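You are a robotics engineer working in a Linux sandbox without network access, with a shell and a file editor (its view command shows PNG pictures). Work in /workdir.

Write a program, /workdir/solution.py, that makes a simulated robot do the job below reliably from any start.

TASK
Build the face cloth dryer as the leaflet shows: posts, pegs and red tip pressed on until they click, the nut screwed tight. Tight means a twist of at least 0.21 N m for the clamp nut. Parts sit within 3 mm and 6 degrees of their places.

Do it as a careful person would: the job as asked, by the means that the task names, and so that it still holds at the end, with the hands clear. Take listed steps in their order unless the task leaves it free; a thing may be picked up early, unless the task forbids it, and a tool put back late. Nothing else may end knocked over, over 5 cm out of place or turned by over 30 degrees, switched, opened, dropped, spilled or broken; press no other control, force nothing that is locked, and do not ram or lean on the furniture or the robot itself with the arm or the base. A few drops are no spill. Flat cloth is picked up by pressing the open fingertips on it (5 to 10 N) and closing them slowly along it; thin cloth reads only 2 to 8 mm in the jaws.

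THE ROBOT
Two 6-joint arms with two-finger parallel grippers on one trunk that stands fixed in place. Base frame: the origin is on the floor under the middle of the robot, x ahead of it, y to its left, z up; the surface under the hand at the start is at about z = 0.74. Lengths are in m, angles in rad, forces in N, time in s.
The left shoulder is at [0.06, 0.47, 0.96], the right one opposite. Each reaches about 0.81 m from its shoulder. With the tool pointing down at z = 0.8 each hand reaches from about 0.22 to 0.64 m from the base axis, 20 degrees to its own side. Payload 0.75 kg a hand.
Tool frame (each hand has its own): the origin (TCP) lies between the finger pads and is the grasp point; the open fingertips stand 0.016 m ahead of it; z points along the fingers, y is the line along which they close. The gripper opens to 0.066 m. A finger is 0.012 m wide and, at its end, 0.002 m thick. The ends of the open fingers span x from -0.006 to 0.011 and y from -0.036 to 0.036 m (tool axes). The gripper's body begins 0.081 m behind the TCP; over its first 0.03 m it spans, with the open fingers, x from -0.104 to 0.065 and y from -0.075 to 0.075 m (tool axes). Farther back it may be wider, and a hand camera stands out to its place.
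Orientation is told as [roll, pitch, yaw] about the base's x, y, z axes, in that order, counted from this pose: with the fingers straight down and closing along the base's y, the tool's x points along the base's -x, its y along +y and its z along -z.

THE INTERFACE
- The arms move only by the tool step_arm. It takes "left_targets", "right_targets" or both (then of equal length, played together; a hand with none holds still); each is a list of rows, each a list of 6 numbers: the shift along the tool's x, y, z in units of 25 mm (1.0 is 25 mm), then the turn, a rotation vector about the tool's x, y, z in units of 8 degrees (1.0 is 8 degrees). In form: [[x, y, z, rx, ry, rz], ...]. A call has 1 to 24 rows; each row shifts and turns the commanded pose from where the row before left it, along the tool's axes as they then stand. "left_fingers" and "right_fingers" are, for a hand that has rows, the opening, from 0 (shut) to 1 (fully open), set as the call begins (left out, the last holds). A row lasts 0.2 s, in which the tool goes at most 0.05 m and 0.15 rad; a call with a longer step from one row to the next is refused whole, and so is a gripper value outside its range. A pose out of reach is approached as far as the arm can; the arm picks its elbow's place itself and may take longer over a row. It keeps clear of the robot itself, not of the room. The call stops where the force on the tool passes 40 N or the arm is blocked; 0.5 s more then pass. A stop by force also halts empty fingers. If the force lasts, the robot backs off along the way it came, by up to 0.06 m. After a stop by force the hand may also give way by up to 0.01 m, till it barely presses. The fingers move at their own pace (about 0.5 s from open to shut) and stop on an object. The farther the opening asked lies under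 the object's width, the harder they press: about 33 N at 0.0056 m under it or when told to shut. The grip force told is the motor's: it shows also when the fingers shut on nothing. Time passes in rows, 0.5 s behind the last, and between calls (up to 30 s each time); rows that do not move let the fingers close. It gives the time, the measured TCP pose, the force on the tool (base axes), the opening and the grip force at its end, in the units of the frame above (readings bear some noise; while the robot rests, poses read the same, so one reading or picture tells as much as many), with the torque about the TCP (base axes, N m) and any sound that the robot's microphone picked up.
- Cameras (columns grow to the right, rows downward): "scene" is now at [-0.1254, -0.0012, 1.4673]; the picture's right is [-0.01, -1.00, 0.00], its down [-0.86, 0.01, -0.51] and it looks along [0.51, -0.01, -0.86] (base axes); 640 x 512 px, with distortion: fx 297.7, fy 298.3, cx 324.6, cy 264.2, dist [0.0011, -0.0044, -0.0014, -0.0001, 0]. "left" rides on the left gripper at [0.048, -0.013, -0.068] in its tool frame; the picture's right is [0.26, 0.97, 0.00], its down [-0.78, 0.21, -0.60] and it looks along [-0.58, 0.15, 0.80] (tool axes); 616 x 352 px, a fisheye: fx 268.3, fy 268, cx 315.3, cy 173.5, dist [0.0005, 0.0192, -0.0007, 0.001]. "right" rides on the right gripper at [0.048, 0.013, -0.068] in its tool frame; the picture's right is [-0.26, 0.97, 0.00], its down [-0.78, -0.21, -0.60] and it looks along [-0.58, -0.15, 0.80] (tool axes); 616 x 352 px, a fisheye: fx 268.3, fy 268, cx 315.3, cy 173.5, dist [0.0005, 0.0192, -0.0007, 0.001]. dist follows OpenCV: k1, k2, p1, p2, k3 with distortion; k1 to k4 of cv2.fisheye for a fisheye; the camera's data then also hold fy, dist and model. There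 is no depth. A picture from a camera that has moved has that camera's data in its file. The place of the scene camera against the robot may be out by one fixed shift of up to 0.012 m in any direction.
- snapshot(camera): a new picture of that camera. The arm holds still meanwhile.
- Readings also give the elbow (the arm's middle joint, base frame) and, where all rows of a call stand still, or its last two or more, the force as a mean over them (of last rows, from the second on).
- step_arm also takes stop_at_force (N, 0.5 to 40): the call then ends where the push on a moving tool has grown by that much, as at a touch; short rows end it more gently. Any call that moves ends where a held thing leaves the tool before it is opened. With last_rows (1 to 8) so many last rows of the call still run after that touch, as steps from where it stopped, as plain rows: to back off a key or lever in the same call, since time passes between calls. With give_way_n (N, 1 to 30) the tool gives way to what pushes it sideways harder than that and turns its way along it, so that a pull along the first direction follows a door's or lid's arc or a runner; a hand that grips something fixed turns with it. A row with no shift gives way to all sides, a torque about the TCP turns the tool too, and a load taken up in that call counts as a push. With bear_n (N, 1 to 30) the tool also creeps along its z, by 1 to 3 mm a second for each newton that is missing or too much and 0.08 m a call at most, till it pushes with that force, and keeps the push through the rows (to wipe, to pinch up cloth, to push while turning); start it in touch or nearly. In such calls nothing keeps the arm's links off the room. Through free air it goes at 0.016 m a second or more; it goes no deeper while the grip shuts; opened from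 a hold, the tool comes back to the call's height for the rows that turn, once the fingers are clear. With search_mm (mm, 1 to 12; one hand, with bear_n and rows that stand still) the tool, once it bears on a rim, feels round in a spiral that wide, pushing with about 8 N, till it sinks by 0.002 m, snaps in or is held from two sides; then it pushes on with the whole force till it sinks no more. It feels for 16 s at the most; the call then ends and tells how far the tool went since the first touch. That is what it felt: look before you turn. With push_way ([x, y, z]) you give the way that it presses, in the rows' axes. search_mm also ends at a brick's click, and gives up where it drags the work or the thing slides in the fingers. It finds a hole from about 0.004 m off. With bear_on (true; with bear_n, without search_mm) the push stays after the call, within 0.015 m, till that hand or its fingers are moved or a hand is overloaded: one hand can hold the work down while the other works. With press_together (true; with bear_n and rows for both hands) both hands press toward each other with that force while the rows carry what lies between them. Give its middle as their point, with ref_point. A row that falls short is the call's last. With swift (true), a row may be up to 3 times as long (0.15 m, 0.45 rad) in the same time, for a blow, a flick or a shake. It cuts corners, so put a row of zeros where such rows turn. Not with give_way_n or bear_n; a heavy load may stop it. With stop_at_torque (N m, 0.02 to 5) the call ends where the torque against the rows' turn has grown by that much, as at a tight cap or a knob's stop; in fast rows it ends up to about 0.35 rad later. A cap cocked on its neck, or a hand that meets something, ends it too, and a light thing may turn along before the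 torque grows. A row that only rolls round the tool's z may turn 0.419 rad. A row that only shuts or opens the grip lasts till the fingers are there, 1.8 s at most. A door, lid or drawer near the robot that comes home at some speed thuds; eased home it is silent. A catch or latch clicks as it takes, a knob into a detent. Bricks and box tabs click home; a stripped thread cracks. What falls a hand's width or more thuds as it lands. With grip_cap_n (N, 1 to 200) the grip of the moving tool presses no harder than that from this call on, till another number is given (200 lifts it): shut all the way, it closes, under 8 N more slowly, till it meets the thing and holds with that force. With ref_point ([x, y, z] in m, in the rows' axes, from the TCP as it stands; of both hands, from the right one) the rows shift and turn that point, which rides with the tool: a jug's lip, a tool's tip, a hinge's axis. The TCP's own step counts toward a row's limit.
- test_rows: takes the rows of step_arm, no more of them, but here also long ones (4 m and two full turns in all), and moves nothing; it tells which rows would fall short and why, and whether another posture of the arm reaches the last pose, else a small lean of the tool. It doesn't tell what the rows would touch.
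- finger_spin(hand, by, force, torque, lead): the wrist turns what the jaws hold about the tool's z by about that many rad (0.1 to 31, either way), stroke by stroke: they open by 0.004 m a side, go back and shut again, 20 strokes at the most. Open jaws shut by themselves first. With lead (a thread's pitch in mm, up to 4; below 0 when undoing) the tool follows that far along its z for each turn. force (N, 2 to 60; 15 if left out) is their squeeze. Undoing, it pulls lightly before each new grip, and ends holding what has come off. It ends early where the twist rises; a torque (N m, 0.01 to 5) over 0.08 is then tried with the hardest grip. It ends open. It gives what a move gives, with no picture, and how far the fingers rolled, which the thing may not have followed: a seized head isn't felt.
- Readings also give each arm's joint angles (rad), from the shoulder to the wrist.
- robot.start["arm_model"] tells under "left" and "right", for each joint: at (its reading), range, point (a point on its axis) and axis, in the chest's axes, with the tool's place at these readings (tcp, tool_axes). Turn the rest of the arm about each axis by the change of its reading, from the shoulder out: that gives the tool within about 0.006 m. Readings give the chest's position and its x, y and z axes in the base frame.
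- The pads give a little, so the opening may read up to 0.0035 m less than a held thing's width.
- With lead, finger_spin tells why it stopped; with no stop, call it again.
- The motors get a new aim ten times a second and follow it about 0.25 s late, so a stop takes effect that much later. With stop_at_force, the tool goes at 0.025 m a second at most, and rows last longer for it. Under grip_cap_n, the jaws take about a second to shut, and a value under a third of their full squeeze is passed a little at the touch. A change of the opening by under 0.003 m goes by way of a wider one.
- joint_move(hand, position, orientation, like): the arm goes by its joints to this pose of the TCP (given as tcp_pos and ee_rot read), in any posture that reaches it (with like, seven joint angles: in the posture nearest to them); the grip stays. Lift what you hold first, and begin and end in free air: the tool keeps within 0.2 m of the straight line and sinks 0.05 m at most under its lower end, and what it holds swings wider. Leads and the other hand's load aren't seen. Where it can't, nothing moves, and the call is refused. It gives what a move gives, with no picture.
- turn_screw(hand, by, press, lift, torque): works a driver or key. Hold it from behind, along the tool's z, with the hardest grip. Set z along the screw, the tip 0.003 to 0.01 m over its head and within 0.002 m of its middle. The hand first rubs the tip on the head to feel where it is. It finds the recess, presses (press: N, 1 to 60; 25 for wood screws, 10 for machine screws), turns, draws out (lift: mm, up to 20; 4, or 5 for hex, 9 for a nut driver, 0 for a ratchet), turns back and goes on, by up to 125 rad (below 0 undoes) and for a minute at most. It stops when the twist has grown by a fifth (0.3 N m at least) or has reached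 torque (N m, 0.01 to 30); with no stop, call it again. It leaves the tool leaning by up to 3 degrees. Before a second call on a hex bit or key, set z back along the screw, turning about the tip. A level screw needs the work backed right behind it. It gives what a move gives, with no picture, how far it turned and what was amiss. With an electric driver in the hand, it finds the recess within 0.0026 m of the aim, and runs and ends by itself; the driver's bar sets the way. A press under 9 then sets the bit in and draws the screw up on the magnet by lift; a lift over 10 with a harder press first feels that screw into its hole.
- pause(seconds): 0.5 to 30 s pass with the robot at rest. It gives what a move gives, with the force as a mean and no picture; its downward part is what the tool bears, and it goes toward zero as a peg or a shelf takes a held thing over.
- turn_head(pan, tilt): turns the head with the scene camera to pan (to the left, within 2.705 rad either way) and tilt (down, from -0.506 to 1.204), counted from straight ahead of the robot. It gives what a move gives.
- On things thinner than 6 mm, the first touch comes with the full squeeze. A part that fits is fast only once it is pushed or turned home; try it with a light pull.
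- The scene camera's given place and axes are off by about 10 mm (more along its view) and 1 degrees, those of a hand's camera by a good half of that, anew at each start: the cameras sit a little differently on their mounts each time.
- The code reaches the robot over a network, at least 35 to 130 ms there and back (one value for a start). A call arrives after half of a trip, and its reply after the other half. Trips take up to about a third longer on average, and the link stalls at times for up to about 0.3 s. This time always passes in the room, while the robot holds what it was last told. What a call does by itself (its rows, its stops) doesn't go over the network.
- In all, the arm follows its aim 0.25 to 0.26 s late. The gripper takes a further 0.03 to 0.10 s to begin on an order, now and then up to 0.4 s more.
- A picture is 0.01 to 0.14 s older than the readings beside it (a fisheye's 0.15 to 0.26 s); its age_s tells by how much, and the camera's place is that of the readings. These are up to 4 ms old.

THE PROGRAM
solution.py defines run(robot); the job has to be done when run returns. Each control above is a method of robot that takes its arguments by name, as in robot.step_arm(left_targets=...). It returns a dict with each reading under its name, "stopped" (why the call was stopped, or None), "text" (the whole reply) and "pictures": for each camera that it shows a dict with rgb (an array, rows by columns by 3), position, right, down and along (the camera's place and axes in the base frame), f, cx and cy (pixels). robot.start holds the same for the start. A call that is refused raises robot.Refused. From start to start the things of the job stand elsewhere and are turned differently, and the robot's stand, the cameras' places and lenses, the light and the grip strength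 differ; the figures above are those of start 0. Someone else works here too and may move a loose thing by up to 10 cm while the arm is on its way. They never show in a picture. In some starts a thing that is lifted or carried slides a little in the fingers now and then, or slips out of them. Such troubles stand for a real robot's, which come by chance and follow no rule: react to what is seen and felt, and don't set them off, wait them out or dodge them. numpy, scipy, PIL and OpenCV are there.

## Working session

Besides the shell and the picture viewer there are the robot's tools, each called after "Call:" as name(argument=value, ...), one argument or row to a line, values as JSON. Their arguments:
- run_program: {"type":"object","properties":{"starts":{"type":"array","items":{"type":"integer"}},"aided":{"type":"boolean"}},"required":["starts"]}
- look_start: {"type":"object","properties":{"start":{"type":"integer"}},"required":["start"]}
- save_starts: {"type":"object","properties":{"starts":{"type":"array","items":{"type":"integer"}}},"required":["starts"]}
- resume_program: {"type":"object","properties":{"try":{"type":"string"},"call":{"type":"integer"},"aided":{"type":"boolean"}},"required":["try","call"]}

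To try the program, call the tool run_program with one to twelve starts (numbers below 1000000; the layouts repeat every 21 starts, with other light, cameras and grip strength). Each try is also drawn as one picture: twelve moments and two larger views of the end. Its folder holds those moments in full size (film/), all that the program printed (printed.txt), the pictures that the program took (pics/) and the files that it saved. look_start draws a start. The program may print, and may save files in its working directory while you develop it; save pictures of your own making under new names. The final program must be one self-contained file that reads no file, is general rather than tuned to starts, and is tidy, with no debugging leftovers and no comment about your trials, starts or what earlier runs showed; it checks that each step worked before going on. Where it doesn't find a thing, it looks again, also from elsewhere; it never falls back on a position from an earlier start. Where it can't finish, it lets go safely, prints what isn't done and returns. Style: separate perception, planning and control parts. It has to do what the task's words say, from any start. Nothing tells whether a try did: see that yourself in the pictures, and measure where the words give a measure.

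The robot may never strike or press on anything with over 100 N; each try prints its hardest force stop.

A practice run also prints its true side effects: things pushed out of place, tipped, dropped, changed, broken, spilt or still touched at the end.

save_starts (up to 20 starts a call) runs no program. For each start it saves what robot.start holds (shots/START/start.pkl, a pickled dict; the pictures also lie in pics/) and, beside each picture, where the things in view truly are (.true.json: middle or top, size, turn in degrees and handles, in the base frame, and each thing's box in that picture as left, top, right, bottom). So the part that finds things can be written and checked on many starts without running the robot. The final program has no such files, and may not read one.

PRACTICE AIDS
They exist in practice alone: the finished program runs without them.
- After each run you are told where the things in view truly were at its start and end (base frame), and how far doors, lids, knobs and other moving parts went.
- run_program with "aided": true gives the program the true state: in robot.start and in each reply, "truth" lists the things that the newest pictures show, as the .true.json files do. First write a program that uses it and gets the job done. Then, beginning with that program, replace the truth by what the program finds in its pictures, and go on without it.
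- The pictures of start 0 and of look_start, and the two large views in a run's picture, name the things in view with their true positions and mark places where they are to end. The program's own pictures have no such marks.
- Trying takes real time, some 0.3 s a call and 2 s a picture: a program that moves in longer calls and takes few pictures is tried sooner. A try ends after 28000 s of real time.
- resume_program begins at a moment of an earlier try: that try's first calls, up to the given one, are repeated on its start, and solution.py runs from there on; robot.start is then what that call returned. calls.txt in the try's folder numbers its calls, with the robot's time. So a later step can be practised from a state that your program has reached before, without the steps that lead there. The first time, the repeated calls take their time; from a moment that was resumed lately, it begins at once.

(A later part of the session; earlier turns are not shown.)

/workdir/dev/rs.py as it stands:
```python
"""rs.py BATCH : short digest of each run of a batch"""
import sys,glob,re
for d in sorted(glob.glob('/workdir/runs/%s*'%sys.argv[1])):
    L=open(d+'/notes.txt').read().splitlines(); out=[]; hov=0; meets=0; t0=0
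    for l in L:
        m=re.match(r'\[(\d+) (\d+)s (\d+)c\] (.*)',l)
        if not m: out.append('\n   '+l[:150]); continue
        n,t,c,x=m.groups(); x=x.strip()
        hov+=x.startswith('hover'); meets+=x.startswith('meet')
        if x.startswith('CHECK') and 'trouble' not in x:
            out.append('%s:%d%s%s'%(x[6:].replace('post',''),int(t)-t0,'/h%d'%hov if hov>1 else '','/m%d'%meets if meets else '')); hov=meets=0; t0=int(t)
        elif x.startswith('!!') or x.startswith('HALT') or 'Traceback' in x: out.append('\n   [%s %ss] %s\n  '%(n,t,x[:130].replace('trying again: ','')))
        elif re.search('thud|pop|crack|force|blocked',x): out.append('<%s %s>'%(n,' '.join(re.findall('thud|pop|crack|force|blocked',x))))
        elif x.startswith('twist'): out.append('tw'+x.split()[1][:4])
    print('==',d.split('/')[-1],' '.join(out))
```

Call:
run_program(
  starts=[41,50,51,52,53,58,61,63,64,65],
)

```text
start 41: the program ran to its end; ended at 2277 s after 1367 calls; force stops 0; side effects: none; picture: runs/033_start41/film.png
truly, at the start (base frame, m): dryer foot middle [0.556, 0.029, 0.758], turned -93.0 degrees; drip dish middle [0.569, 0.443, 0.756], turned -78.0 degrees; arm hub middle [0.616, 0.28, 0.766], turned -24.0 degrees; dryer arm middle [0.447, -0.143, 0.745], turned -11.0 degrees; dryer arm middle [0.698, -0.325, 0.745], turned -82.0 degrees; dryer arm middle [0.38, -0.458, 0.745], turned -8.0 degrees; dryer arm middle [0.337, -0.094, 0.745], turned 60.0 degrees; dryer arm middle [0.459, -0.258, 0.753], turned 95.0 degrees; dryer arm middle [0.384, -0.326, 0.76], turned -100.0 degrees; hub cover middle [0.483, 0.243, 0.756], turned -9.0 degrees; short post middle [0.46, 0.392, 0.814], turned -90.0 degrees; post coupler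 middle [0.337, 0.192, 0.765], turned -9.0 degrees; threaded post middle [0.46, 0.332, 0.829], turned -90.0 degrees; hanging peg middle [0.312, -0.392, 0.745], turned -34.0 degrees; hanging peg middle [0.554, -0.348, 0.755], turned 33.0 degrees; hanging peg middle [0.389, -0.14, 0.747], turned -118.0 degrees
truly, at the end (base frame, m): dryer foot middle [0.387, -0.098, 0.758], turned -92.0 degrees; drip dish middle [0.387, -0.099, 0.761], turned 129.0 degrees; arm hub middle [0.387, -0.099, 1.002], turned -31.0 degrees; dryer arm middle [0.323, -0.059, 1.007], turned 148.0 degrees; dryer arm middle [0.453, -0.063, 1.007], turned 28.0 degrees; dryer arm middle [0.386, -0.174, 1.007], turned -90.0 degrees; dryer arm middle [0.45, -0.139, 1.007], turned -33.0 degrees; dryer arm middle [0.387, -0.023, 1.007], turned 90.0 degrees; dryer arm middle [0.321, -0.135, 1.007], turned -152.0 degrees; hub cover middle [0.386, -0.098, 1.022], turned -137.0 degrees; short post middle [0.387, -0.098, 0.821], turned -31.0 degrees; post coupler middle [0.387, -0.098, 0.89], turned 149.0 degrees; threaded post middle [0.387, -0.098, 0.973], turned -30.0 degrees; hanging peg middle [0.496, -0.168, 1.011], turned -31.0 degrees; hanging peg middle [0.386, 0.031, 1.01], turned 90.0 degrees; hanging peg middle [0.272, -0.16, 1.011], turned -150.0 degrees
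open: []

start 50: the program ran to its end; ended at 1558 s after 746 calls; force stops 2, the hardest at 50 N; side effects: none; picture: runs/033_start50/film.png
truly, at the start (base frame, m): dryer foot middle [0.407, -0.102, 0.758], turned 170.0 degrees; drip dish middle [0.621, 0.237, 0.757], turned -128.0 degrees; arm hub middle [0.368, 0.071, 0.763], turned 77.0 degrees; dryer arm middle [0.312, -0.335, 0.742], turned 58.0 degrees; dryer arm middle [0.435, -0.306, 0.766], turned -90.0 degrees; dryer arm middle [0.507, -0.522, 0.751], turned 60.0 degrees; dryer arm middle [0.538, -0.103, 0.745], turned -87.0 degrees; dryer arm middle [0.616, -0.137, 0.751], turned 85.0 degrees; dryer arm middle [0.643, -0.086, 0.745], turned 1.0 degrees; hub cover middle [0.477, 0.441, 0.748], turned 178.0 degrees; short post middle [0.484, 0.328, 0.814], turned -90.0 degrees; post coupler middle [0.42, 0.161, 0.767], turned -34.0 degrees; threaded post middle [0.484, 0.268, 0.829], turned -90.0 degrees; hanging peg middle [0.562, -0.374, 0.755], turned 127.0 degrees; hanging peg middle [0.639, -0.512, 0.752], turned 8.0 degrees; hanging peg middle [0.477, -0.484, 0.755], turned -130.0 degrees
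truly, at the end (base frame, m): dryer foot middle [0.393, -0.136, 0.758], turned 172.0 degrees; drip dish middle [0.418, -0.114, 0.779], turned -82.0 degrees; arm hub middle [0.368, 0.071, 0.763], turned 77.0 degrees; dryer arm middle [0.312, -0.335, 0.742], turned 58.0 degrees; dryer arm middle [0.437, -0.305, 0.766], turned -89.0 degrees; dryer arm middle [0.508, -0.522, 0.751], turned 59.0 degrees; dryer arm middle [0.472, -0.425, 0.753], turned -180.0 degrees; dryer arm middle [0.406, -0.296, 0.77], turned 1.0 degrees; dryer arm middle [0.585, -0.024, 0.745], turned 6.0 degrees; hub cover middle [0.41, -0.581, 0.748], turned 16.0 degrees; short post middle [0.483, 0.329, 0.814], turned -90.0 degrees; post coupler middle [0.419, 0.162, 0.767], turned -34.0 degrees; threaded post middle [0.49, 0.262, 0.829], turned -89.0 degrees; hanging peg middle [0.563, -0.374, 0.755], turned 127.0 degrees; hanging peg middle [0.639, -0.512, 0.752], turned 7.0 degrees; hanging peg middle [0.478, -0.484, 0.755], turned -132.0 degrees
open: [('dish', 1), ('short post', 1)]

start 51: the program ran to its end; ended at 1963 s after 1240 calls; force stops 0; side effects: none; picture: runs/033_start51/film.png
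truly, at the start (base frame, m): dryer foot middle [0.492, -0.198, 0.758], turned -91.0 degrees; drip dish middle [0.583, 0.141, 0.757], turned 31.0 degrees; arm hub middle [0.592, -0.036, 0.766], turned 142.0 degrees; dryer arm middle [0.281, -0.648, 0.745], turned 88.0 degrees; dryer arm middle [0.332, -0.168, 0.745], turned 83.0 degrees; dryer arm middle [0.545, -0.463, 0.753], turned -147.0 degrees; dryer arm middle [0.629, -0.378, 0.745], turned 110.0 degrees; dryer arm middle [0.474, -0.635, 0.753], turned 46.0 degrees; dryer arm middle [0.626, -0.233, 0.745], turned 75.0 degrees; hub cover middle [0.331, -0.036, 0.756], turned 60.0 degrees; short post middle [0.417, 0.171, 0.814], turned -90.0 degrees; post coupler middle [0.37, -0.276, 0.759], turned 99.0 degrees; threaded post middle [0.417, 0.111, 0.829], turned -90.0 degrees; hanging peg middle [0.327, -0.345, 0.747], turned -151.0 degrees; hanging peg middle [0.434, -0.536, 0.755], turned 149.0 degrees; hanging peg middle [0.603, -0.547, 0.755], turned 78.0 degrees
truly, at the end (base frame, m): dryer foot middle [0.351, -0.155, 0.758], turned -94.0 degrees; drip dish middle [0.351, -0.155, 0.761], turned 3.0 degrees; arm hub middle [0.351, -0.156, 1.002], turned 146.0 degrees; dryer arm middle [0.413, -0.198, 1.007], turned -35.0 degrees; dryer arm middle [0.289, -0.113, 1.007], turned 145.0 degrees; dryer arm middle [0.284, -0.188, 1.007], turned -154.0 degrees; dryer arm middle [0.356, -0.08, 1.007], turned 87.0 degrees; dryer arm middle [0.419, -0.123, 1.007], turned 26.0 degrees; dryer arm middle [0.345, -0.23, 1.007], turned -94.0 degrees; hub cover middle [0.351, -0.156, 1.022], turned 35.0 degrees; short post middle [0.351, -0.155, 0.821], turned -152.0 degrees; post coupler middle [0.351, -0.155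, 0.89], turned 88.0 degrees; threaded post middle [0.351, -0.155, 0.973], turned -32.0 degrees; hanging peg middle [0.458, -0.229, 1.012], turned -35.0 degrees; hanging peg middle [0.234, -0.212, 1.01], turned -152.0 degrees; hanging peg middle [0.468, -0.098, 1.011], turned 26.0 degrees
open: []

start 52: the program ran to its end; ended at 3259 s after 1533 calls; force stops 0; side effects: none; picture: runs/033_start52/film.png
truly, at the start (base frame, m): dryer foot middle [0.608, -0.055, 0.758], turned -91.0 degrees; drip dish middle [0.663, 0.353, 0.757], turned -11.0 degrees; arm hub middle [0.574, 0.125, 0.766], turned -139.0 degrees; dryer arm middle [0.403, -0.405, 0.753], turned 25.0 degrees; dryer arm middle [0.435, -0.175, 0.745], turned 74.0 degrees; dryer arm middle [0.492, -0.509, 0.753], turned -171.0 degrees; dryer arm middle [0.725, -0.224, 0.745], turned -60.0 degrees; dryer arm middle [0.649, -0.342, 0.753], turned -145.0 degrees; dryer arm middle [0.565, -0.197, 0.745], turned 3.0 degrees; hub cover middle [0.446, -0.005, 0.748], turned -116.0 degrees; short post middle [0.493, 0.349, 0.814], turned -89.0 degrees; post coupler middle [0.397, 0.204, 0.767], turned 112.0 degrees; threaded post middle [0.494, 0.289, 0.829], turned -89.0 degrees; hanging peg middle [0.463, -0.332, 0.755], turned 39.0 degrees; hanging peg middle [0.703, -0.411, 0.755], turned -163.0 degrees; hanging peg middle [0.358, -0.336, 0.745], turned 9.0 degrees
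truly, at the end (base frame, m): dryer foot middle [0.608, -0.055, 0.758], turned -91.0 degrees; drip dish middle [0.608, -0.055, 0.761], turned 40.0 degrees; arm hub middle [0.608, -0.055, 1.002], turned 149.0 degrees; dryer arm middle [0.402, -0.403, 0.753], turned 25.0 degrees; dryer arm middle [0.688, -0.569, 0.745], turned 31.0 degrees; dryer arm middle [0.491, -0.508, 0.753], turned -171.0 degrees; dryer arm middle [0.471, -0.556, 0.745], turned -179.0 degrees; dryer arm middle [0.649, -0.341, 0.753], turned -145.0 degrees; dryer arm middle [0.617, -0.498, 0.753], turned 0.0 degrees; hub cover middle [0.495, 0.204, 0.756], turned -39.0 degrees; short post middle [0.608, -0.055, 0.821], turned 148.0 degrees; post coupler middle [0.608, -0.055, 0.89], turned 148.0 degrees; threaded post middle [0.608, -0.055, 0.973], turned -93.0 degrees; hanging peg middle [0.463, -0.331, 0.755], turned 39.0 degrees; hanging peg middle [0.702, -0.41, 0.755], turned -163.0 degrees; hanging peg middle [0.358, -0.336, 0.745], turned 9.0 degrees
open: [('arm', 6), ('cover', 1)]

start 53: the program ran to its end; ended at 2479 s after 1566 calls; force stops 0; side effects: none; picture: runs/033_start53/film.png
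truly, at the start (base frame, m): dryer foot middle [0.543, -0.065, 0.758], turned -90.0 degrees; drip dish middle [0.624, 0.312, 0.757], turned -100.0 degrees; arm hub middle [0.655, 0.147, 0.766], turned -10.0 degrees; dryer arm middle [0.416, -0.217, 0.745], turned -171.0 degrees; dryer arm middle [0.512, -0.31, 0.753], turned -163.0 degrees; dryer arm middle [0.603, -0.214, 0.745], turned -171.0 degrees; dryer arm middle [0.41, -0.464, 0.753], turned 113.0 degrees; dryer arm middle [0.534, -0.589, 0.745], turned -167.0 degrees; dryer arm middle [0.437, 0.01, 0.745], turned -98.0 degrees; hub cover middle [0.488, 0.14, 0.755], turned 114.0 degrees; short post middle [0.509, 0.378, 0.814], turned -100.0 degrees; post coupler middle [0.409, -0.083, 0.759], turned -9.0 degrees; threaded post middle [0.498, 0.319, 0.829], turned -100.0 degrees; hanging peg middle [0.62, -0.483, 0.755], turned -4.0 degrees; hanging peg middle [0.34, -0.364, 0.751], turned -60.0 degrees; hanging peg middle [0.38, -0.157, 0.747], turned 87.0 degrees
truly, at the end (base frame, m): dryer foot middle [0.403, -0.135, 0.758], turned -92.0 degrees; drip dish middle [0.402, -0.136, 0.761], turned -28.0 degrees; arm hub middle [0.403, -0.135, 1.002], turned 26.0 degrees; dryer arm middle [0.47, -0.102, 1.007], turned 27.0 degrees; dryer arm middle [0.34, -0.093, 1.007], turned 146.0 degrees; dryer arm middle [0.396, -0.21, 1.007], turned -95.0 degrees; dryer arm middle [0.464, -0.177, 1.007], turned -35.0 degrees; dryer arm middle [0.408, -0.06, 1.007], turned 86.0 degrees; dryer arm middle [0.334, -0.166, 1.007], turned -156.0 degrees; hub cover middle [0.402, -0.135, 1.022], turned 118.0 degrees; short post middle [0.403, -0.135, 0.821], turned -155.0 degrees; post coupler middle [0.403, -0.135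, 0.89], turned -33.0 degrees; threaded post middle [0.403, -0.135, 0.973], turned -153.0 degrees; hanging peg middle [0.509, -0.209, 1.01], turned -33.0 degrees; hanging peg middle [0.412, -0.005, 1.011], turned 85.0 degrees; hanging peg middle [0.392, -0.264, 1.011], turned -94.0 degrees
open: []

start 58: the program ran to its end; ended at 2123 s after 1283 calls; force stops 0; side effects: none; picture: runs/033_start58/film.png
truly, at the start (base frame, m): dryer foot middle [0.557, -0.021, 0.758], turned 2.0 degrees; drip dish middle [0.681, 0.324, 0.756], turned -30.0 degrees; arm hub middle [0.379, 0.038, 0.758], turned -161.0 degrees; dryer arm middle [0.486, -0.548, 0.749], turned -106.0 degrees; dryer arm middle [0.563, -0.334, 0.759], turned -55.0 degrees; dryer arm middle [0.532, -0.534, 0.75], turned 98.0 degrees; dryer arm middle [0.511, -0.162, 0.745], turned 163.0 degrees; dryer arm middle [0.687, -0.445, 0.748], turned -95.0 degrees; dryer arm middle [0.465, -0.331, 0.753], turned 64.0 degrees; hub cover middle [0.503, 0.155, 0.756], turned 66.0 degrees; short post middle [0.468, 0.335, 0.814], turned -90.0 degrees; post coupler middle [0.482, 0.384, 0.764], turned -100.0 degrees; threaded post middle [0.468, 0.275, 0.829], turned -90.0 degrees; hanging peg middle [0.62, -0.222, 0.752], turned -152.0 degrees; hanging peg middle [0.339, -0.355, 0.751], turned -103.0 degrees; hanging peg middle [0.643, -0.322, 0.755], turned 94.0 degrees
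truly, at the end (base frame, m): dryer foot middle [0.398, -0.143, 0.758], turned 2.0 degrees; drip dish middle [0.398, -0.142, 0.761], turned -63.0 degrees; arm hub middle [0.398, -0.143, 1.002], turned -169.0 degrees; dryer arm middle [0.348, -0.087, 1.007], turned 132.0 degrees; dryer arm middle [0.372, -0.213, 1.007], turned -110.0 degrees; dryer arm middle [0.324, -0.156, 1.007], turned -170.0 degrees; dryer arm middle [0.472, -0.129, 1.007], turned 11.0 degrees; dryer arm middle [0.423, -0.072, 1.007], turned 70.0 degrees; dryer arm middle [0.446, -0.2, 1.007], turned -50.0 degrees; hub cover middle [0.398, -0.143, 1.022], turned 1.0 degrees; short post middle [0.398, -0.143, 0.821], turned -58.0 degrees; post coupler middle [0.398, -0.143, 0.89], turned -167.0 degrees; threaded post middle [0.398, -0.143, 0.973], turned 132.0 degrees; hanging peg middle [0.526, -0.119, 1.01], turned 11.0 degrees; hanging peg middle [0.442, -0.021, 1.011], turned 70.0 degrees; hanging peg middle [0.482, -0.242, 1.011], turned -50.0 degrees
open: []

start 61: the program ran to its end; ended at 2512 s after 1550 calls; force stops 0; side effects: none; picture: runs/033_start61/film.png
truly, at the start (base frame, m): dryer foot middle [0.593, -0.015, 0.758], turned -90.0 degrees; drip dish middle [0.711, 0.346, 0.757], turned 117.0 degrees; arm hub middle [0.702, 0.145, 0.765], turned -80.0 degrees; dryer arm middle [0.39, -0.256, 0.748], turned 92.0 degrees; dryer arm middle [0.485, -0.252, 0.766], turned -90.0 degrees; dryer arm middle [0.569, -0.085, 0.757], turned 55.0 degrees; dryer arm middle [0.528, -0.353, 0.753], turned -163.0 degrees; dryer arm middle [0.641, -0.252, 0.766], turned -90.0 degrees; dryer arm middle [0.531, -0.164, 0.751], turned -43.0 degrees; hub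 cover middle [0.415, 0.252, 0.756], turned -139.0 degrees; short post middle [0.518, 0.385, 0.814], turned -90.0 degrees; post coupler middle [0.455, 0.072, 0.759], turned -171.0 degrees; threaded post middle [0.518, 0.325, 0.829], turned -90.0 degrees; hanging peg middle [0.518, -0.285, 0.755], turned 147.0 degrees; hanging peg middle [0.713, -0.329, 0.755], turned -167.0 degrees; hanging peg middle [0.466, -0.423, 0.755], turned -84.0 degrees
truly, at the end (base frame, m): dryer foot middle [0.419, -0.1, 0.758], turned -92.0 degrees; drip dish middle [0.419, -0.101, 0.761], turned 103.0 degrees; arm hub middle [0.419, -0.1, 1.002], turned -97.0 degrees; dryer arm middle [0.478, -0.147, 1.007], turned -39.0 degrees; dryer arm middle [0.35, -0.13, 1.007], turned -157.0 degrees; dryer arm middle [0.488, -0.071, 1.007], turned 24.0 degrees; dryer arm middle [0.359, -0.055, 1.007], turned 143.0 degrees; dryer arm middle [0.428, -0.025, 1.007], turned 83.0 degrees; dryer arm middle [0.41, -0.175, 1.007], turned -97.0 degrees; hub cover middle [0.419, -0.1, 1.022], turned 65.0 degrees; short post middle [0.419, -0.1, 0.821], turned -152.0 degrees; post coupler middle [0.419, -0.1, 0.89], turned 146.0 degrees; threaded post middle [0.419, -0.1, 0.973], turned 146.0 degrees; hanging peg middle [0.538, -0.049, 1.011], turned 22.0 degrees; hanging peg middle [0.521, -0.181, 1.011], turned -36.0 degrees; hanging peg middle [0.299, -0.151, 1.011], turned -155.0 degrees
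open: []

start 63: the program ran to its end; ended at 2208 s after 1362 calls; force stops 0; side effects: none; picture: runs/033_start63/film.png
truly, at the start (base frame, m): dryer foot middle [0.587, -0.046, 0.758], turned -85.0 degrees; drip dish middle [0.577, 0.288, 0.757], turned 2.0 degrees; arm hub middle [0.663, 0.113, 0.766], turned 81.0 degrees; dryer arm middle [0.404, -0.279, 0.753], turned -86.0 degrees; dryer arm middle [0.343, -0.253, 0.745], turned 91.0 degrees; dryer arm middle [0.451, -0.291, 0.753], turned 148.0 degrees; dryer arm middle [0.319, -0.477, 0.742], turned -56.0 degrees; dryer arm middle [0.622, -0.257, 0.753], turned -68.0 degrees; dryer arm middle [0.404, -0.095, 0.745], turned -131.0 degrees; hub cover middle [0.467, 0.147, 0.756], turned 58.0 degrees; short post middle [0.468, 0.335, 0.814], turned -90.0 degrees; post coupler middle [0.416, 0.026, 0.759], turned -106.0 degrees; threaded post middle [0.468, 0.275, 0.829], turned -90.0 degrees; hanging peg middle [0.628, -0.378, 0.755], turned 73.0 degrees; hanging peg middle [0.558, -0.197, 0.747], turned 14.0 degrees; hanging peg middle [0.625, -0.199, 0.747], turned 67.0 degrees
truly, at the end (base frame, m): dryer foot middle [0.404, -0.141, 0.758], turned -87.0 degrees; drip dish middle [0.404, -0.141, 0.761], turned 46.0 degrees; arm hub middle [0.404, -0.14, 1.002], turned 157.0 degrees; dryer arm middle [0.395, -0.066, 1.007], turned 98.0 degrees; dryer arm middle [0.473, -0.172, 1.007], turned -26.0 degrees; dryer arm middle [0.413, -0.215, 1.007], turned -84.0 degrees; dryer arm middle [0.344, -0.186, 1.007], turned -143.0 degrees; dryer arm middle [0.464, -0.095, 1.007], turned 37.0 degrees; dryer arm middle [0.335, -0.111, 1.007], turned 156.0 degrees; hub cover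 middle [0.404, -0.141, 1.022], turned 28.0 degrees; short post middle [0.404, -0.141, 0.821], turned -144.0 degrees; post coupler middle [0.404, -0.141, 0.89], turned -142.0 degrees; threaded post middle [0.404, -0.141, 0.973], turned -22.0 degrees; hanging peg middle [0.285, -0.089, 1.011], turned 157.0 degrees; hanging peg middle [0.301, -0.219, 1.011], turned -141.0 degrees; hanging peg middle [0.522, -0.195, 1.011], turned -23.0 degrees
open: []

start 64: the program ran to its end; ended at 1824 s after 1100 calls; force stops 0; side effects: none; picture: runs/033_start64/film.png
truly, at the start (base frame, m): dryer foot middle [0.544, 0.009, 0.758], turned 3.0 degrees; drip dish middle [0.59, 0.368, 0.757], turned 177.0 degrees; arm hub middle [0.351, 0.292, 0.766], turned -178.0 degrees; dryer arm middle [0.413, -0.464, 0.748], turned 2.0 degrees; dryer arm middle [0.476, -0.164, 0.745], turned -173.0 degrees; dryer arm middle [0.646, -0.257, 0.745], turned -85.0 degrees; dryer arm middle [0.536, -0.345, 0.753], turned 138.0 degrees; dryer arm middle [0.683, 0.106, 0.745], turned -80.0 degrees; dryer arm middle [0.569, -0.253, 0.753], turned 16.0 degrees; hub cover middle [0.385, 0.159, 0.756], turned -133.0 degrees; short post middle [0.418, 0.385, 0.814], turned -90.0 degrees; post coupler middle [0.327, -0.064, 0.759], turned 98.0 degrees; threaded post middle [0.418, 0.325, 0.829], turned -90.0 degrees; hanging peg middle [0.504, -0.207, 0.78], turned -60.0 degrees; hanging peg middle [0.359, -0.245, 0.755], turned 133.0 degrees; hanging peg middle [0.603, -0.45, 0.754], turned 25.0 degrees
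truly, at the end (base frame, m): dryer foot middle [0.323, 0.068, 0.758], turned 3.0 degrees; drip dish middle [0.323, 0.069, 0.761], turned 139.0 degrees; arm hub middle [0.323, 0.068, 1.002], turned 123.0 degrees; dryer arm middle [0.357, 0.135, 1.007], turned 63.0 degrees; dryer arm middle [0.289, 0.001, 1.007], turned -117.0 degrees; dryer arm middle [0.398, 0.073, 1.007], turned 4.0 degrees; dryer arm middle [0.282, 0.131, 1.007], turned 123.0 degrees; dryer arm middle [0.364, 0.005, 1.007], turned -57.0 degrees; dryer arm middle [0.248, 0.064, 1.007], turned -176.0 degrees; hub cover middle [0.323, 0.069, 1.022], turned -162.0 degrees; short post middle [0.323, 0.068, 0.821], turned -116.0 degrees; post coupler middle [0.323, 0.068, 0.89], turned 124.0 degrees; threaded post middle [0.323, 0.068, 0.973], turned 65.0 degrees; hanging peg middle [0.264, -0.048, 1.011], turned -116.0 degrees; hanging peg middle [0.393, -0.041, 1.011], turned -57.0 degrees; hanging peg middle [0.381, 0.184, 1.01], turned 64.0 degrees
open: []

start 65: the program ran to its end; ended at 1761 s after 1149 calls; force stops 0; side effects: none; picture: runs/033_start65/film.png
truly, at the start (base frame, m): dryer foot middle [0.493, -0.015, 0.758], turned -90.0 degrees; drip dish middle [0.627, 0.374, 0.757], turned 7.0 degrees; arm hub middle [0.662, 0.069, 0.758], turned 69.0 degrees; dryer arm middle [0.367, -0.32, 0.753], turned -81.0 degrees; dryer arm middle [0.349, -0.036, 0.745], turned -66.0 degrees; dryer arm middle [0.532, -0.345, 0.753], turned 151.0 degrees; dryer arm middle [0.462, -0.198, 0.753], turned -55.0 degrees; dryer arm middle [0.333, -0.159, 0.745], turned -178.0 degrees; dryer arm middle [0.279, -0.27, 0.745], turned -78.0 degrees; hub cover middle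 [0.603, 0.19, 0.756], turned 176.0 degrees; short post middle [0.418, 0.385, 0.814], turned -90.0 degrees; post coupler middle [0.281, 0.248, 0.759], turned 131.0 degrees; threaded post middle [0.418, 0.325, 0.829], turned -90.0 degrees; hanging peg middle [0.499, -0.423, 0.755], turned 74.0 degrees; hanging peg middle [0.471, -0.151, 0.747], turned 29.0 degrees; hanging peg middle [0.617, -0.276, 0.755], turned -131.0 degrees
truly, at the end (base frame, m): dryer foot middle [0.337, 0.063, 0.758], turned -91.0 degrees; drip dish middle [0.336, 0.064, 0.761], turned -33.0 degrees; arm hub middle [0.337, 0.064, 1.002], turned 88.0 degrees; dryer arm middle [0.403, 0.099, 1.007], turned 28.0 degrees; dryer arm middle [0.332, -0.011, 1.007], turned -94.0 degrees; dryer arm middle [0.341, 0.139, 1.007], turned 87.0 degrees; dryer arm middle [0.399, 0.022, 1.007], turned -35.0 degrees; dryer arm middle [0.273, 0.104, 1.007], turned 147.0 degrees; dryer arm middle [0.27, 0.029, 1.007], turned -152.0 degrees; hub cover middle [0.337, 0.064, 1.022], turned 146.0 degrees; short post middle [0.337, 0.063, 0.821], turned -91.0 degrees; post coupler middle [0.337, 0.063, 0.89], turned 148.0 degrees; threaded post middle [0.337, 0.063, 0.973], turned 88.0 degrees; hanging peg middle [0.444, -0.009, 1.011], turned -32.0 degrees; hanging peg middle [0.221, 0.004, 1.011], turned -153.0 degrees; hanging peg middle [0.227, 0.134, 1.011], turned 148.0 degrees
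open: []
```

```bash
cd /workdir/dev; python rs.py 033 | grep -v '^ *$' | cut -c1-200
```

```text
== 033_start41 survey:87 
   [55 132s] !! the fingers missed the arm
   [59 146s] !! the arm is not where it was seen
   <174 blocked> foot:290 dish1:57 short1:73/h2 coupler1:43 threaded1:84/h3 hub1:88/h2 arm1:60 arm2:56 arm3:53 arm4:121/m2 
   [658 1104s] !! the arm slipped out of the right hand
   arm5:96/m2 arm6:97/m2 cover1:62 tw0.19 tw0.21 tw0.18 tw0.17 tw0.17 tw0.27 tw0.17 tw0.22 tw0.22 tw0.26 tw0.25 tw0.23 tw0.23 tw0.27 tw0.25 tw0.30 tw0.26 tw0.29 tw0.27 tw0.30 tw0.24 tw0.30 nut1:309 re
   [1108 1807s] !! the peg is not where it was seen
   peg3:190/m3 peg4:82/m1 peg5:121/m2 peg6:77/m1 
   [1367 2277s] !! the dryer is built
== 033_start50 <26 force> <28 force> survey:97 
   [206 392s] !! the fingers missed the peg
   [214 418s] !! the peg is not where it was seen
   [288 552s] !! the arm is not where it was seen
   foot:535 
   [335 660s] !! the dish slipped out of the left hand
   [414 851s] !! no dish is to be found
   [461 951s] !! no dish is to be found
   [506 1048s] !! no dish is to be found
   [552 1142s] !! no dish is to be found
   [606 1255s] !! no dish is to be found
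   [654 1354s] !! no dish is to be found
   [700 1456s] !! no dish is to be found
   [746 1558s] !! no dish is to be found
   [746 1558s] !! not done: dish (1 to go), short post (1 to go), coupler (1 to go), threaded post (1 to go), hub (1 to go), arm (6 to go), cover
== 033_start51 survey:85 foot:172 dish1:50 
   [178 330s] !! the short post cannot be joined as it lies in the fingers
   short1:96/m2 coupler1:51 threaded1:46 hub1:66 arm1:62 arm2:49 arm3:86/m2 arm4:101/m2 arm5:93/m2 arm6:107/m2 cover1:52 tw0.27 tw0.24 tw0.28 tw0.30 tw0.23 tw0.29 tw0.28 tw0.27 tw0.27 tw0.31 tw0.29 tw
   [1087 1728s] !! the peg slipped out of the left hand
   [1144 1812s] !! the fingers do not come round the peg
   peg5:200/m4 peg6:91/m2 
   [1240 1963s] !! the dryer is built
== 033_start52 survey:98 
   [284 567s] !! the peg is not where it was seen
   foot:2845 dish1:54 short1:67/m1 coupler1:62 threaded1:47 hub1:86 
   [1533 3259s] HALT time
== 033_start53 survey:91 foot:337 dish1:62 short1:55 coupler1:47 threaded1:46 
   [454 722s] !! the hub cannot be joined as it lies in the fingers
   [483 770s] !! the hub and the threaded post are not seen as expected
   [493 791s] !! the hub cannot be joined as it lies in the fingers
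   hub1:243/h4 arm1:59 arm2:82/m1 arm3:93/m2 arm4:121/m2 
   [801 1287s] !! there is no free way for the right arm
   arm5:150/m2 arm6:103/m2 cover1:65 tw0.19 tw0.20 tw0.20 tw0.24 tw0.25 tw0.24 tw0.23 tw0.20 tw0.28 tw0.22 tw0.28 tw0.25 tw0.28 tw0.26 tw0.29 tw0.20 tw0.28 tw0.17 tw0.23 tw0.19 tw0.22 tw0.16 tw0.17 tw
   [1263 1989s] !! the peg has missed its joint
   peg1:138/h2/m2 peg2:55 peg3:72/m1 peg4:93/m2 peg5:106/m2 peg6:73/m1 
   [1566 2479s] !! the dryer is built
== 033_start58 survey:81 foot:227 dish1:66 short1:44 coupler1:77 threaded1:40 hub1:63 
   [364 609s] !! the arm is not where it was seen
   arm1:101 arm2:61 arm3:52 arm4:126/m2 arm5:117/m2 arm6:98/m2 cover1:65 tw0.35 tw0.23 tw0.33 tw0.36 nut1:241 redtip1:45 peg1:40 peg2:87/m1 peg3:74/m1 peg4:91/m2 peg5:95/m2 peg6:218/m2 
   [1283 2123s] !! the dryer is built
== 033_start61 survey:94 foot:250 dish1:49 short1:42 coupler1:38 threaded1:40 
   [362 581s] !! the hub and the threaded post are not seen as expected
   [394 645s] !! the hub and the threaded post are not seen as expected
   [414 682s] !! the hub cannot be joined as it lies in the fingers
   hub1:289/h3 
   [485 814s] !! the arm is not where it was seen
   arm1:110 arm2:102/m3 
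   [645 1064s] !! the fingers do not come round the arm
   [657 1080s] !! the arm is not seen in the right hand
   arm3:197/m5 arm4:83/m1 arm5:93/m2 arm6:106/m2 cover1:53 tw0.25 tw0.24 tw0.25 tw0.31 tw0.28 tw0.26 tw0.22 tw0.26 tw0.18 tw0.27 tw0.30 tw0.26 tw0.29 tw0.33 tw0.23 tw0.26 tw0.30 tw0.35 tw0.30 nut1:318
   [1363 2161s] !! the peg is not where it was seen
   peg4:118/m1 peg5:91/m1 
   [1476 2369s] !! the fingers missed the peg
   [1481 2384s] !! the peg is not where it was seen
   peg6:149/m2 
   [1550 2512s] !! the dryer is built
== 033_start63 survey:84 foot:294 dish1:55 short1:47 coupler1:51 threaded1:45 hub1:60 
   [403 645s] !! the arm is not where it was seen
   arm1:88 arm2:58 arm3:124/m1 arm4:106/m2 arm5:79/m2 arm6:109/h2/m2 cover1:73/h2 tw0.34 tw0.29 tw0.34 nut1:248 redtip1:55 peg1:48 peg2:49 
   [1073 1690s] !! the fingers missed the peg
   peg3:97/m1 peg4:82/m2 
   [1187 1868s] !! the fingers missed the peg
   [1192 1885s] !! the peg is not where it was seen
   peg5:156/m2 
   [1270 2026s] !! the peg is not where it was seen
   peg6:188/m3 
   [1362 2208s] !! the dryer is built
== 033_start64 survey:83 
   [63 139s] !! the nut is not where it was seen
   foot:126 dish1:59 short1:56 coupler1:44 threaded1:51 hub1:58 arm1:57 arm2:79/m1 
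   [401 691s] !! a view is left out: there is no free way for the right arm
   arm3:111/h2/m1 arm4:76/m1 arm5:70/m1 arm6:89/m2 cover1:53 
   [617 1048s] !! the nut cannot be joined as it lies in the fingers
   tw0.18 tw0.22 tw0.18 tw0.20 tw0.22 tw0.23 tw0.29 tw0.21 tw0.28 tw0.27 tw0.29 tw0.25 tw0.29 tw0.33 tw0.28 tw0.28 tw0.29 tw0.31 tw0.30 tw0.32 nut1:333 redtip1:58 
   [865 1424s] !! a view is left out: there is no free way for the left arm
   [865 1424s] !! a view is left out: there is no free way for the left arm
   peg1:80 peg2:57 peg3:65/m1 peg4:53 peg5:64/m1 peg6:90/m2 
   [1100 1824s] !! the dryer is built
== 033_start65 survey:85 foot:126 dish1:58 short1:38 coupler1:37 threaded1:40 hub1:50 
   [299 473s] !! the arm has turned in the fingers
   [328 522s] !! the arm has turned in the fingers
   arm1:149/m2 arm2:55 arm3:80/m1 arm4:68/m1 arm5:66/m1 arm6:55/m1 cover1:49 tw0.15 tw0.23 tw0.20 tw0.26 tw0.18 tw0.22 tw0.24 tw0.27 tw0.17 tw0.26 tw0.25 tw0.25 tw0.30 tw0.32 tw0.27 tw0.27 tw0.34 tw0.
   [1149 1761s] !! the dryer is built
```

```bash
cd /workdir/dev; python rs.py 033 | grep -v '^ *$' | cut -c1-220 | head -120
```

```text
== 033_start41 survey:87 
   [55 132s] !! the fingers missed the arm
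   [59 146s] !! the arm is not where it was seen
   <174 blocked> foot:290 dish1:57 short1:73/h2 coupler1:43 threaded1:84/h3 hub1:88/h2 arm1:60 arm2:56 arm3:53 arm4:121/m2 
   [658 1104s] !! the arm slipped out of the right hand
   arm5:96/m2 arm6:97/m2 cover1:62 tw0.19 tw0.21 tw0.18 tw0.17 tw0.17 tw0.27 tw0.17 tw0.22 tw0.22 tw0.26 tw0.25 tw0.23 tw0.23 tw0.27 tw0.25 tw0.30 tw0.26 tw0.29 tw0.27 tw0.30 tw0.24 tw0.30 nut1:309 redtip1:51 peg1:105/m2
   [1108 1807s] !! the peg is not where it was seen
   peg3:190/m3 peg4:82/m1 peg5:121/m2 peg6:77/m1 
   [1367 2277s] !! the dryer is built
== 033_start50 <26 force> <28 force> survey:97 
   [206 392s] !! the fingers missed the peg
   [214 418s] !! the peg is not where it was seen
   [288 552s] !! the arm is not where it was seen
   foot:535 
   [335 660s] !! the dish slipped out of the left hand
   [414 851s] !! no dish is to be found
   [461 951s] !! no dish is to be found
   [506 1048s] !! no dish is to be found
   [552 1142s] !! no dish is to be found
   [606 1255s] !! no dish is to be found
   [654 1354s] !! no dish is to be found
   [700 1456s] !! no dish is to be found
   [746 1558s] !! no dish is to be found
   [746 1558s] !! not done: dish (1 to go), short post (1 to go), coupler (1 to go), threaded post (1 to go), hub (1 to go), arm (6 to go), cover
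== 033_start51 survey:85 foot:172 dish1:50 
   [178 330s] !! the short post cannot be joined as it lies in the fingers
   short1:96/m2 coupler1:51 threaded1:46 hub1:66 arm1:62 arm2:49 arm3:86/m2 arm4:101/m2 arm5:93/m2 arm6:107/m2 cover1:52 tw0.27 tw0.24 tw0.28 tw0.30 tw0.23 tw0.29 tw0.28 tw0.27 tw0.27 tw0.31 tw0.29 tw0.26 tw0.30 tw0.28 t
   [1087 1728s] !! the peg slipped out of the left hand
   [1144 1812s] !! the fingers do not come round the peg
   peg5:200/m4 peg6:91/m2 
   [1240 1963s] !! the dryer is built
== 033_start52 survey:98 
   [284 567s] !! the peg is not where it was seen
   foot:2845 dish1:54 short1:67/m1 coupler1:62 threaded1:47 hub1:86 
   [1533 3259s] HALT time
== 033_start53 survey:91 foot:337 dish1:62 short1:55 coupler1:47 threaded1:46 
   [454 722s] !! the hub cannot be joined as it lies in the fingers
   [483 770s] !! the hub and the threaded post are not seen as expected
   [493 791s] !! the hub cannot be joined as it lies in the fingers
   hub1:243/h4 arm1:59 arm2:82/m1 arm3:93/m2 arm4:121/m2 
   [801 1287s] !! there is no free way for the right arm
   arm5:150/m2 arm6:103/m2 cover1:65 tw0.19 tw0.20 tw0.20 tw0.24 tw0.25 tw0.24 tw0.23 tw0.20 tw0.28 tw0.22 tw0.28 tw0.25 tw0.28 tw0.26 tw0.29 tw0.20 tw0.28 tw0.17 tw0.23 tw0.19 tw0.22 tw0.16 tw0.17 tw0.22 tw0.29 tw0.32 t
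   [1263 1989s] !! the peg has missed its joint
   peg1:138/h2/m2 peg2:55 peg3:72/m1 peg4:93/m2 peg5:106/m2 peg6:73/m1 
   [1566 2479s] !! the dryer is built
== 033_start58 survey:81 foot:227 dish1:66 short1:44 coupler1:77 threaded1:40 hub1:63 
   [364 609s] !! the arm is not where it was seen
   arm1:101 arm2:61 arm3:52 arm4:126/m2 arm5:117/m2 arm6:98/m2 cover1:65 tw0.35 tw0.23 tw0.33 tw0.36 nut1:241 redtip1:45 peg1:40 peg2:87/m1 peg3:74/m1 peg4:91/m2 peg5:95/m2 peg6:218/m2 
   [1283 2123s] !! the dryer is built
== 033_start61 survey:94 foot:250 dish1:49 short1:42 coupler1:38 threaded1:40 
   [362 581s] !! the hub and the threaded post are not seen as expected
   [394 645s] !! the hub and the threaded post are not seen as expected
   [414 682s] !! the hub cannot be joined as it lies in the fingers
   hub1:289/h3 
   [485 814s] !! the arm is not where it was seen
   arm1:110 arm2:102/m3 
   [645 1064s] !! the fingers do not come round the arm
   [657 1080s] !! the arm is not seen in the right hand
   arm3:197/m5 arm4:83/m1 arm5:93/m2 arm6:106/m2 cover1:53 tw0.25 tw0.24 tw0.25 tw0.31 tw0.28 tw0.26 tw0.22 tw0.26 tw0.18 tw0.27 tw0.30 tw0.26 tw0.29 tw0.33 tw0.23 tw0.26 tw0.30 tw0.35 tw0.30 nut1:318 redtip1:53 peg1:93/
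   [1363 2161s] !! the peg is not where it was seen
   peg4:118/m1 peg5:91/m1 
   [1476 2369s] !! the fingers missed the peg
   [1481 2384s] !! the peg is not where it was seen
   peg6:149/m2 
   [1550 2512s] !! the dryer is built
== 033_start63 survey:84 foot:294 dish1:55 short1:47 coupler1:51 threaded1:45 hub1:60 
   [403 645s] !! the arm is not where it was seen
   arm1:88 arm2:58 arm3:124/m1 arm4:106/m2 arm5:79/m2 arm6:109/h2/m2 cover1:73/h2 tw0.34 tw0.29 tw0.34 nut1:248 redtip1:55 peg1:48 peg2:49 
   [1073 1690s] !! the fingers missed the peg
   peg3:97/m1 peg4:82/m2 
   [1187 1868s] !! the fingers missed the peg
   [1192 1885s] !! the peg is not where it was seen
   peg5:156/m2 
   [1270 2026s] !! the peg is not where it was seen
   peg6:188/m3 
   [1362 2208s] !! the dryer is built
== 033_start64 survey:83 
   [63 139s] !! the nut is not where it was seen
   foot:126 dish1:59 short1:56 coupler1:44 threaded1:51 hub1:58 arm1:57 arm2:79/m1 
   [401 691s] !! a view is left out: there is no free way for the right arm
   arm3:111/h2/m1 arm4:76/m1 arm5:70/m1 arm6:89/m2 cover1:53 
   [617 1048s] !! the nut cannot be joined as it lies in the fingers
   tw0.18 tw0.22 tw0.18 tw0.20 tw0.22 tw0.23 tw0.29 tw0.21 tw0.28 tw0.27 tw0.29 tw0.25 tw0.29 tw0.33 tw0.28 tw0.28 tw0.29 tw0.31 tw0.30 tw0.32 nut1:333 redtip1:58 
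   [865 1424s] !! a view is left out: there is no free way for the left arm
   [865 1424s] !! a view is left out: there is no free way for the left arm
   peg1:80 peg2:57 peg3:65/m1 peg4:53 peg5:64/m1 peg6:90/m2 
   [1100 1824s] !! the dryer is built
== 033_start65 survey:85 foot:126 dish1:58 short1:38 coupler1:37 threaded1:40 hub1:50 
   [299 473s] !! the arm has turned in the fingers
   [328 522s] !! the arm has turned in the fingers
   arm1:149/m2 arm2:55 arm3:80/m1 arm4:68/m1 arm5:66/m1 arm6:55/m1 cover1:49 tw0.15 tw0.23 tw0.20 tw0.26 tw0.18 tw0.22 tw0.24 tw0.27 tw0.17 tw0.26 tw0.25 tw0.25 tw0.30 tw0.32 tw0.27 tw0.27 tw0.34 tw0.31 nut1:270 redtip1:
   [1149 1761s] !! the dryer is built
```

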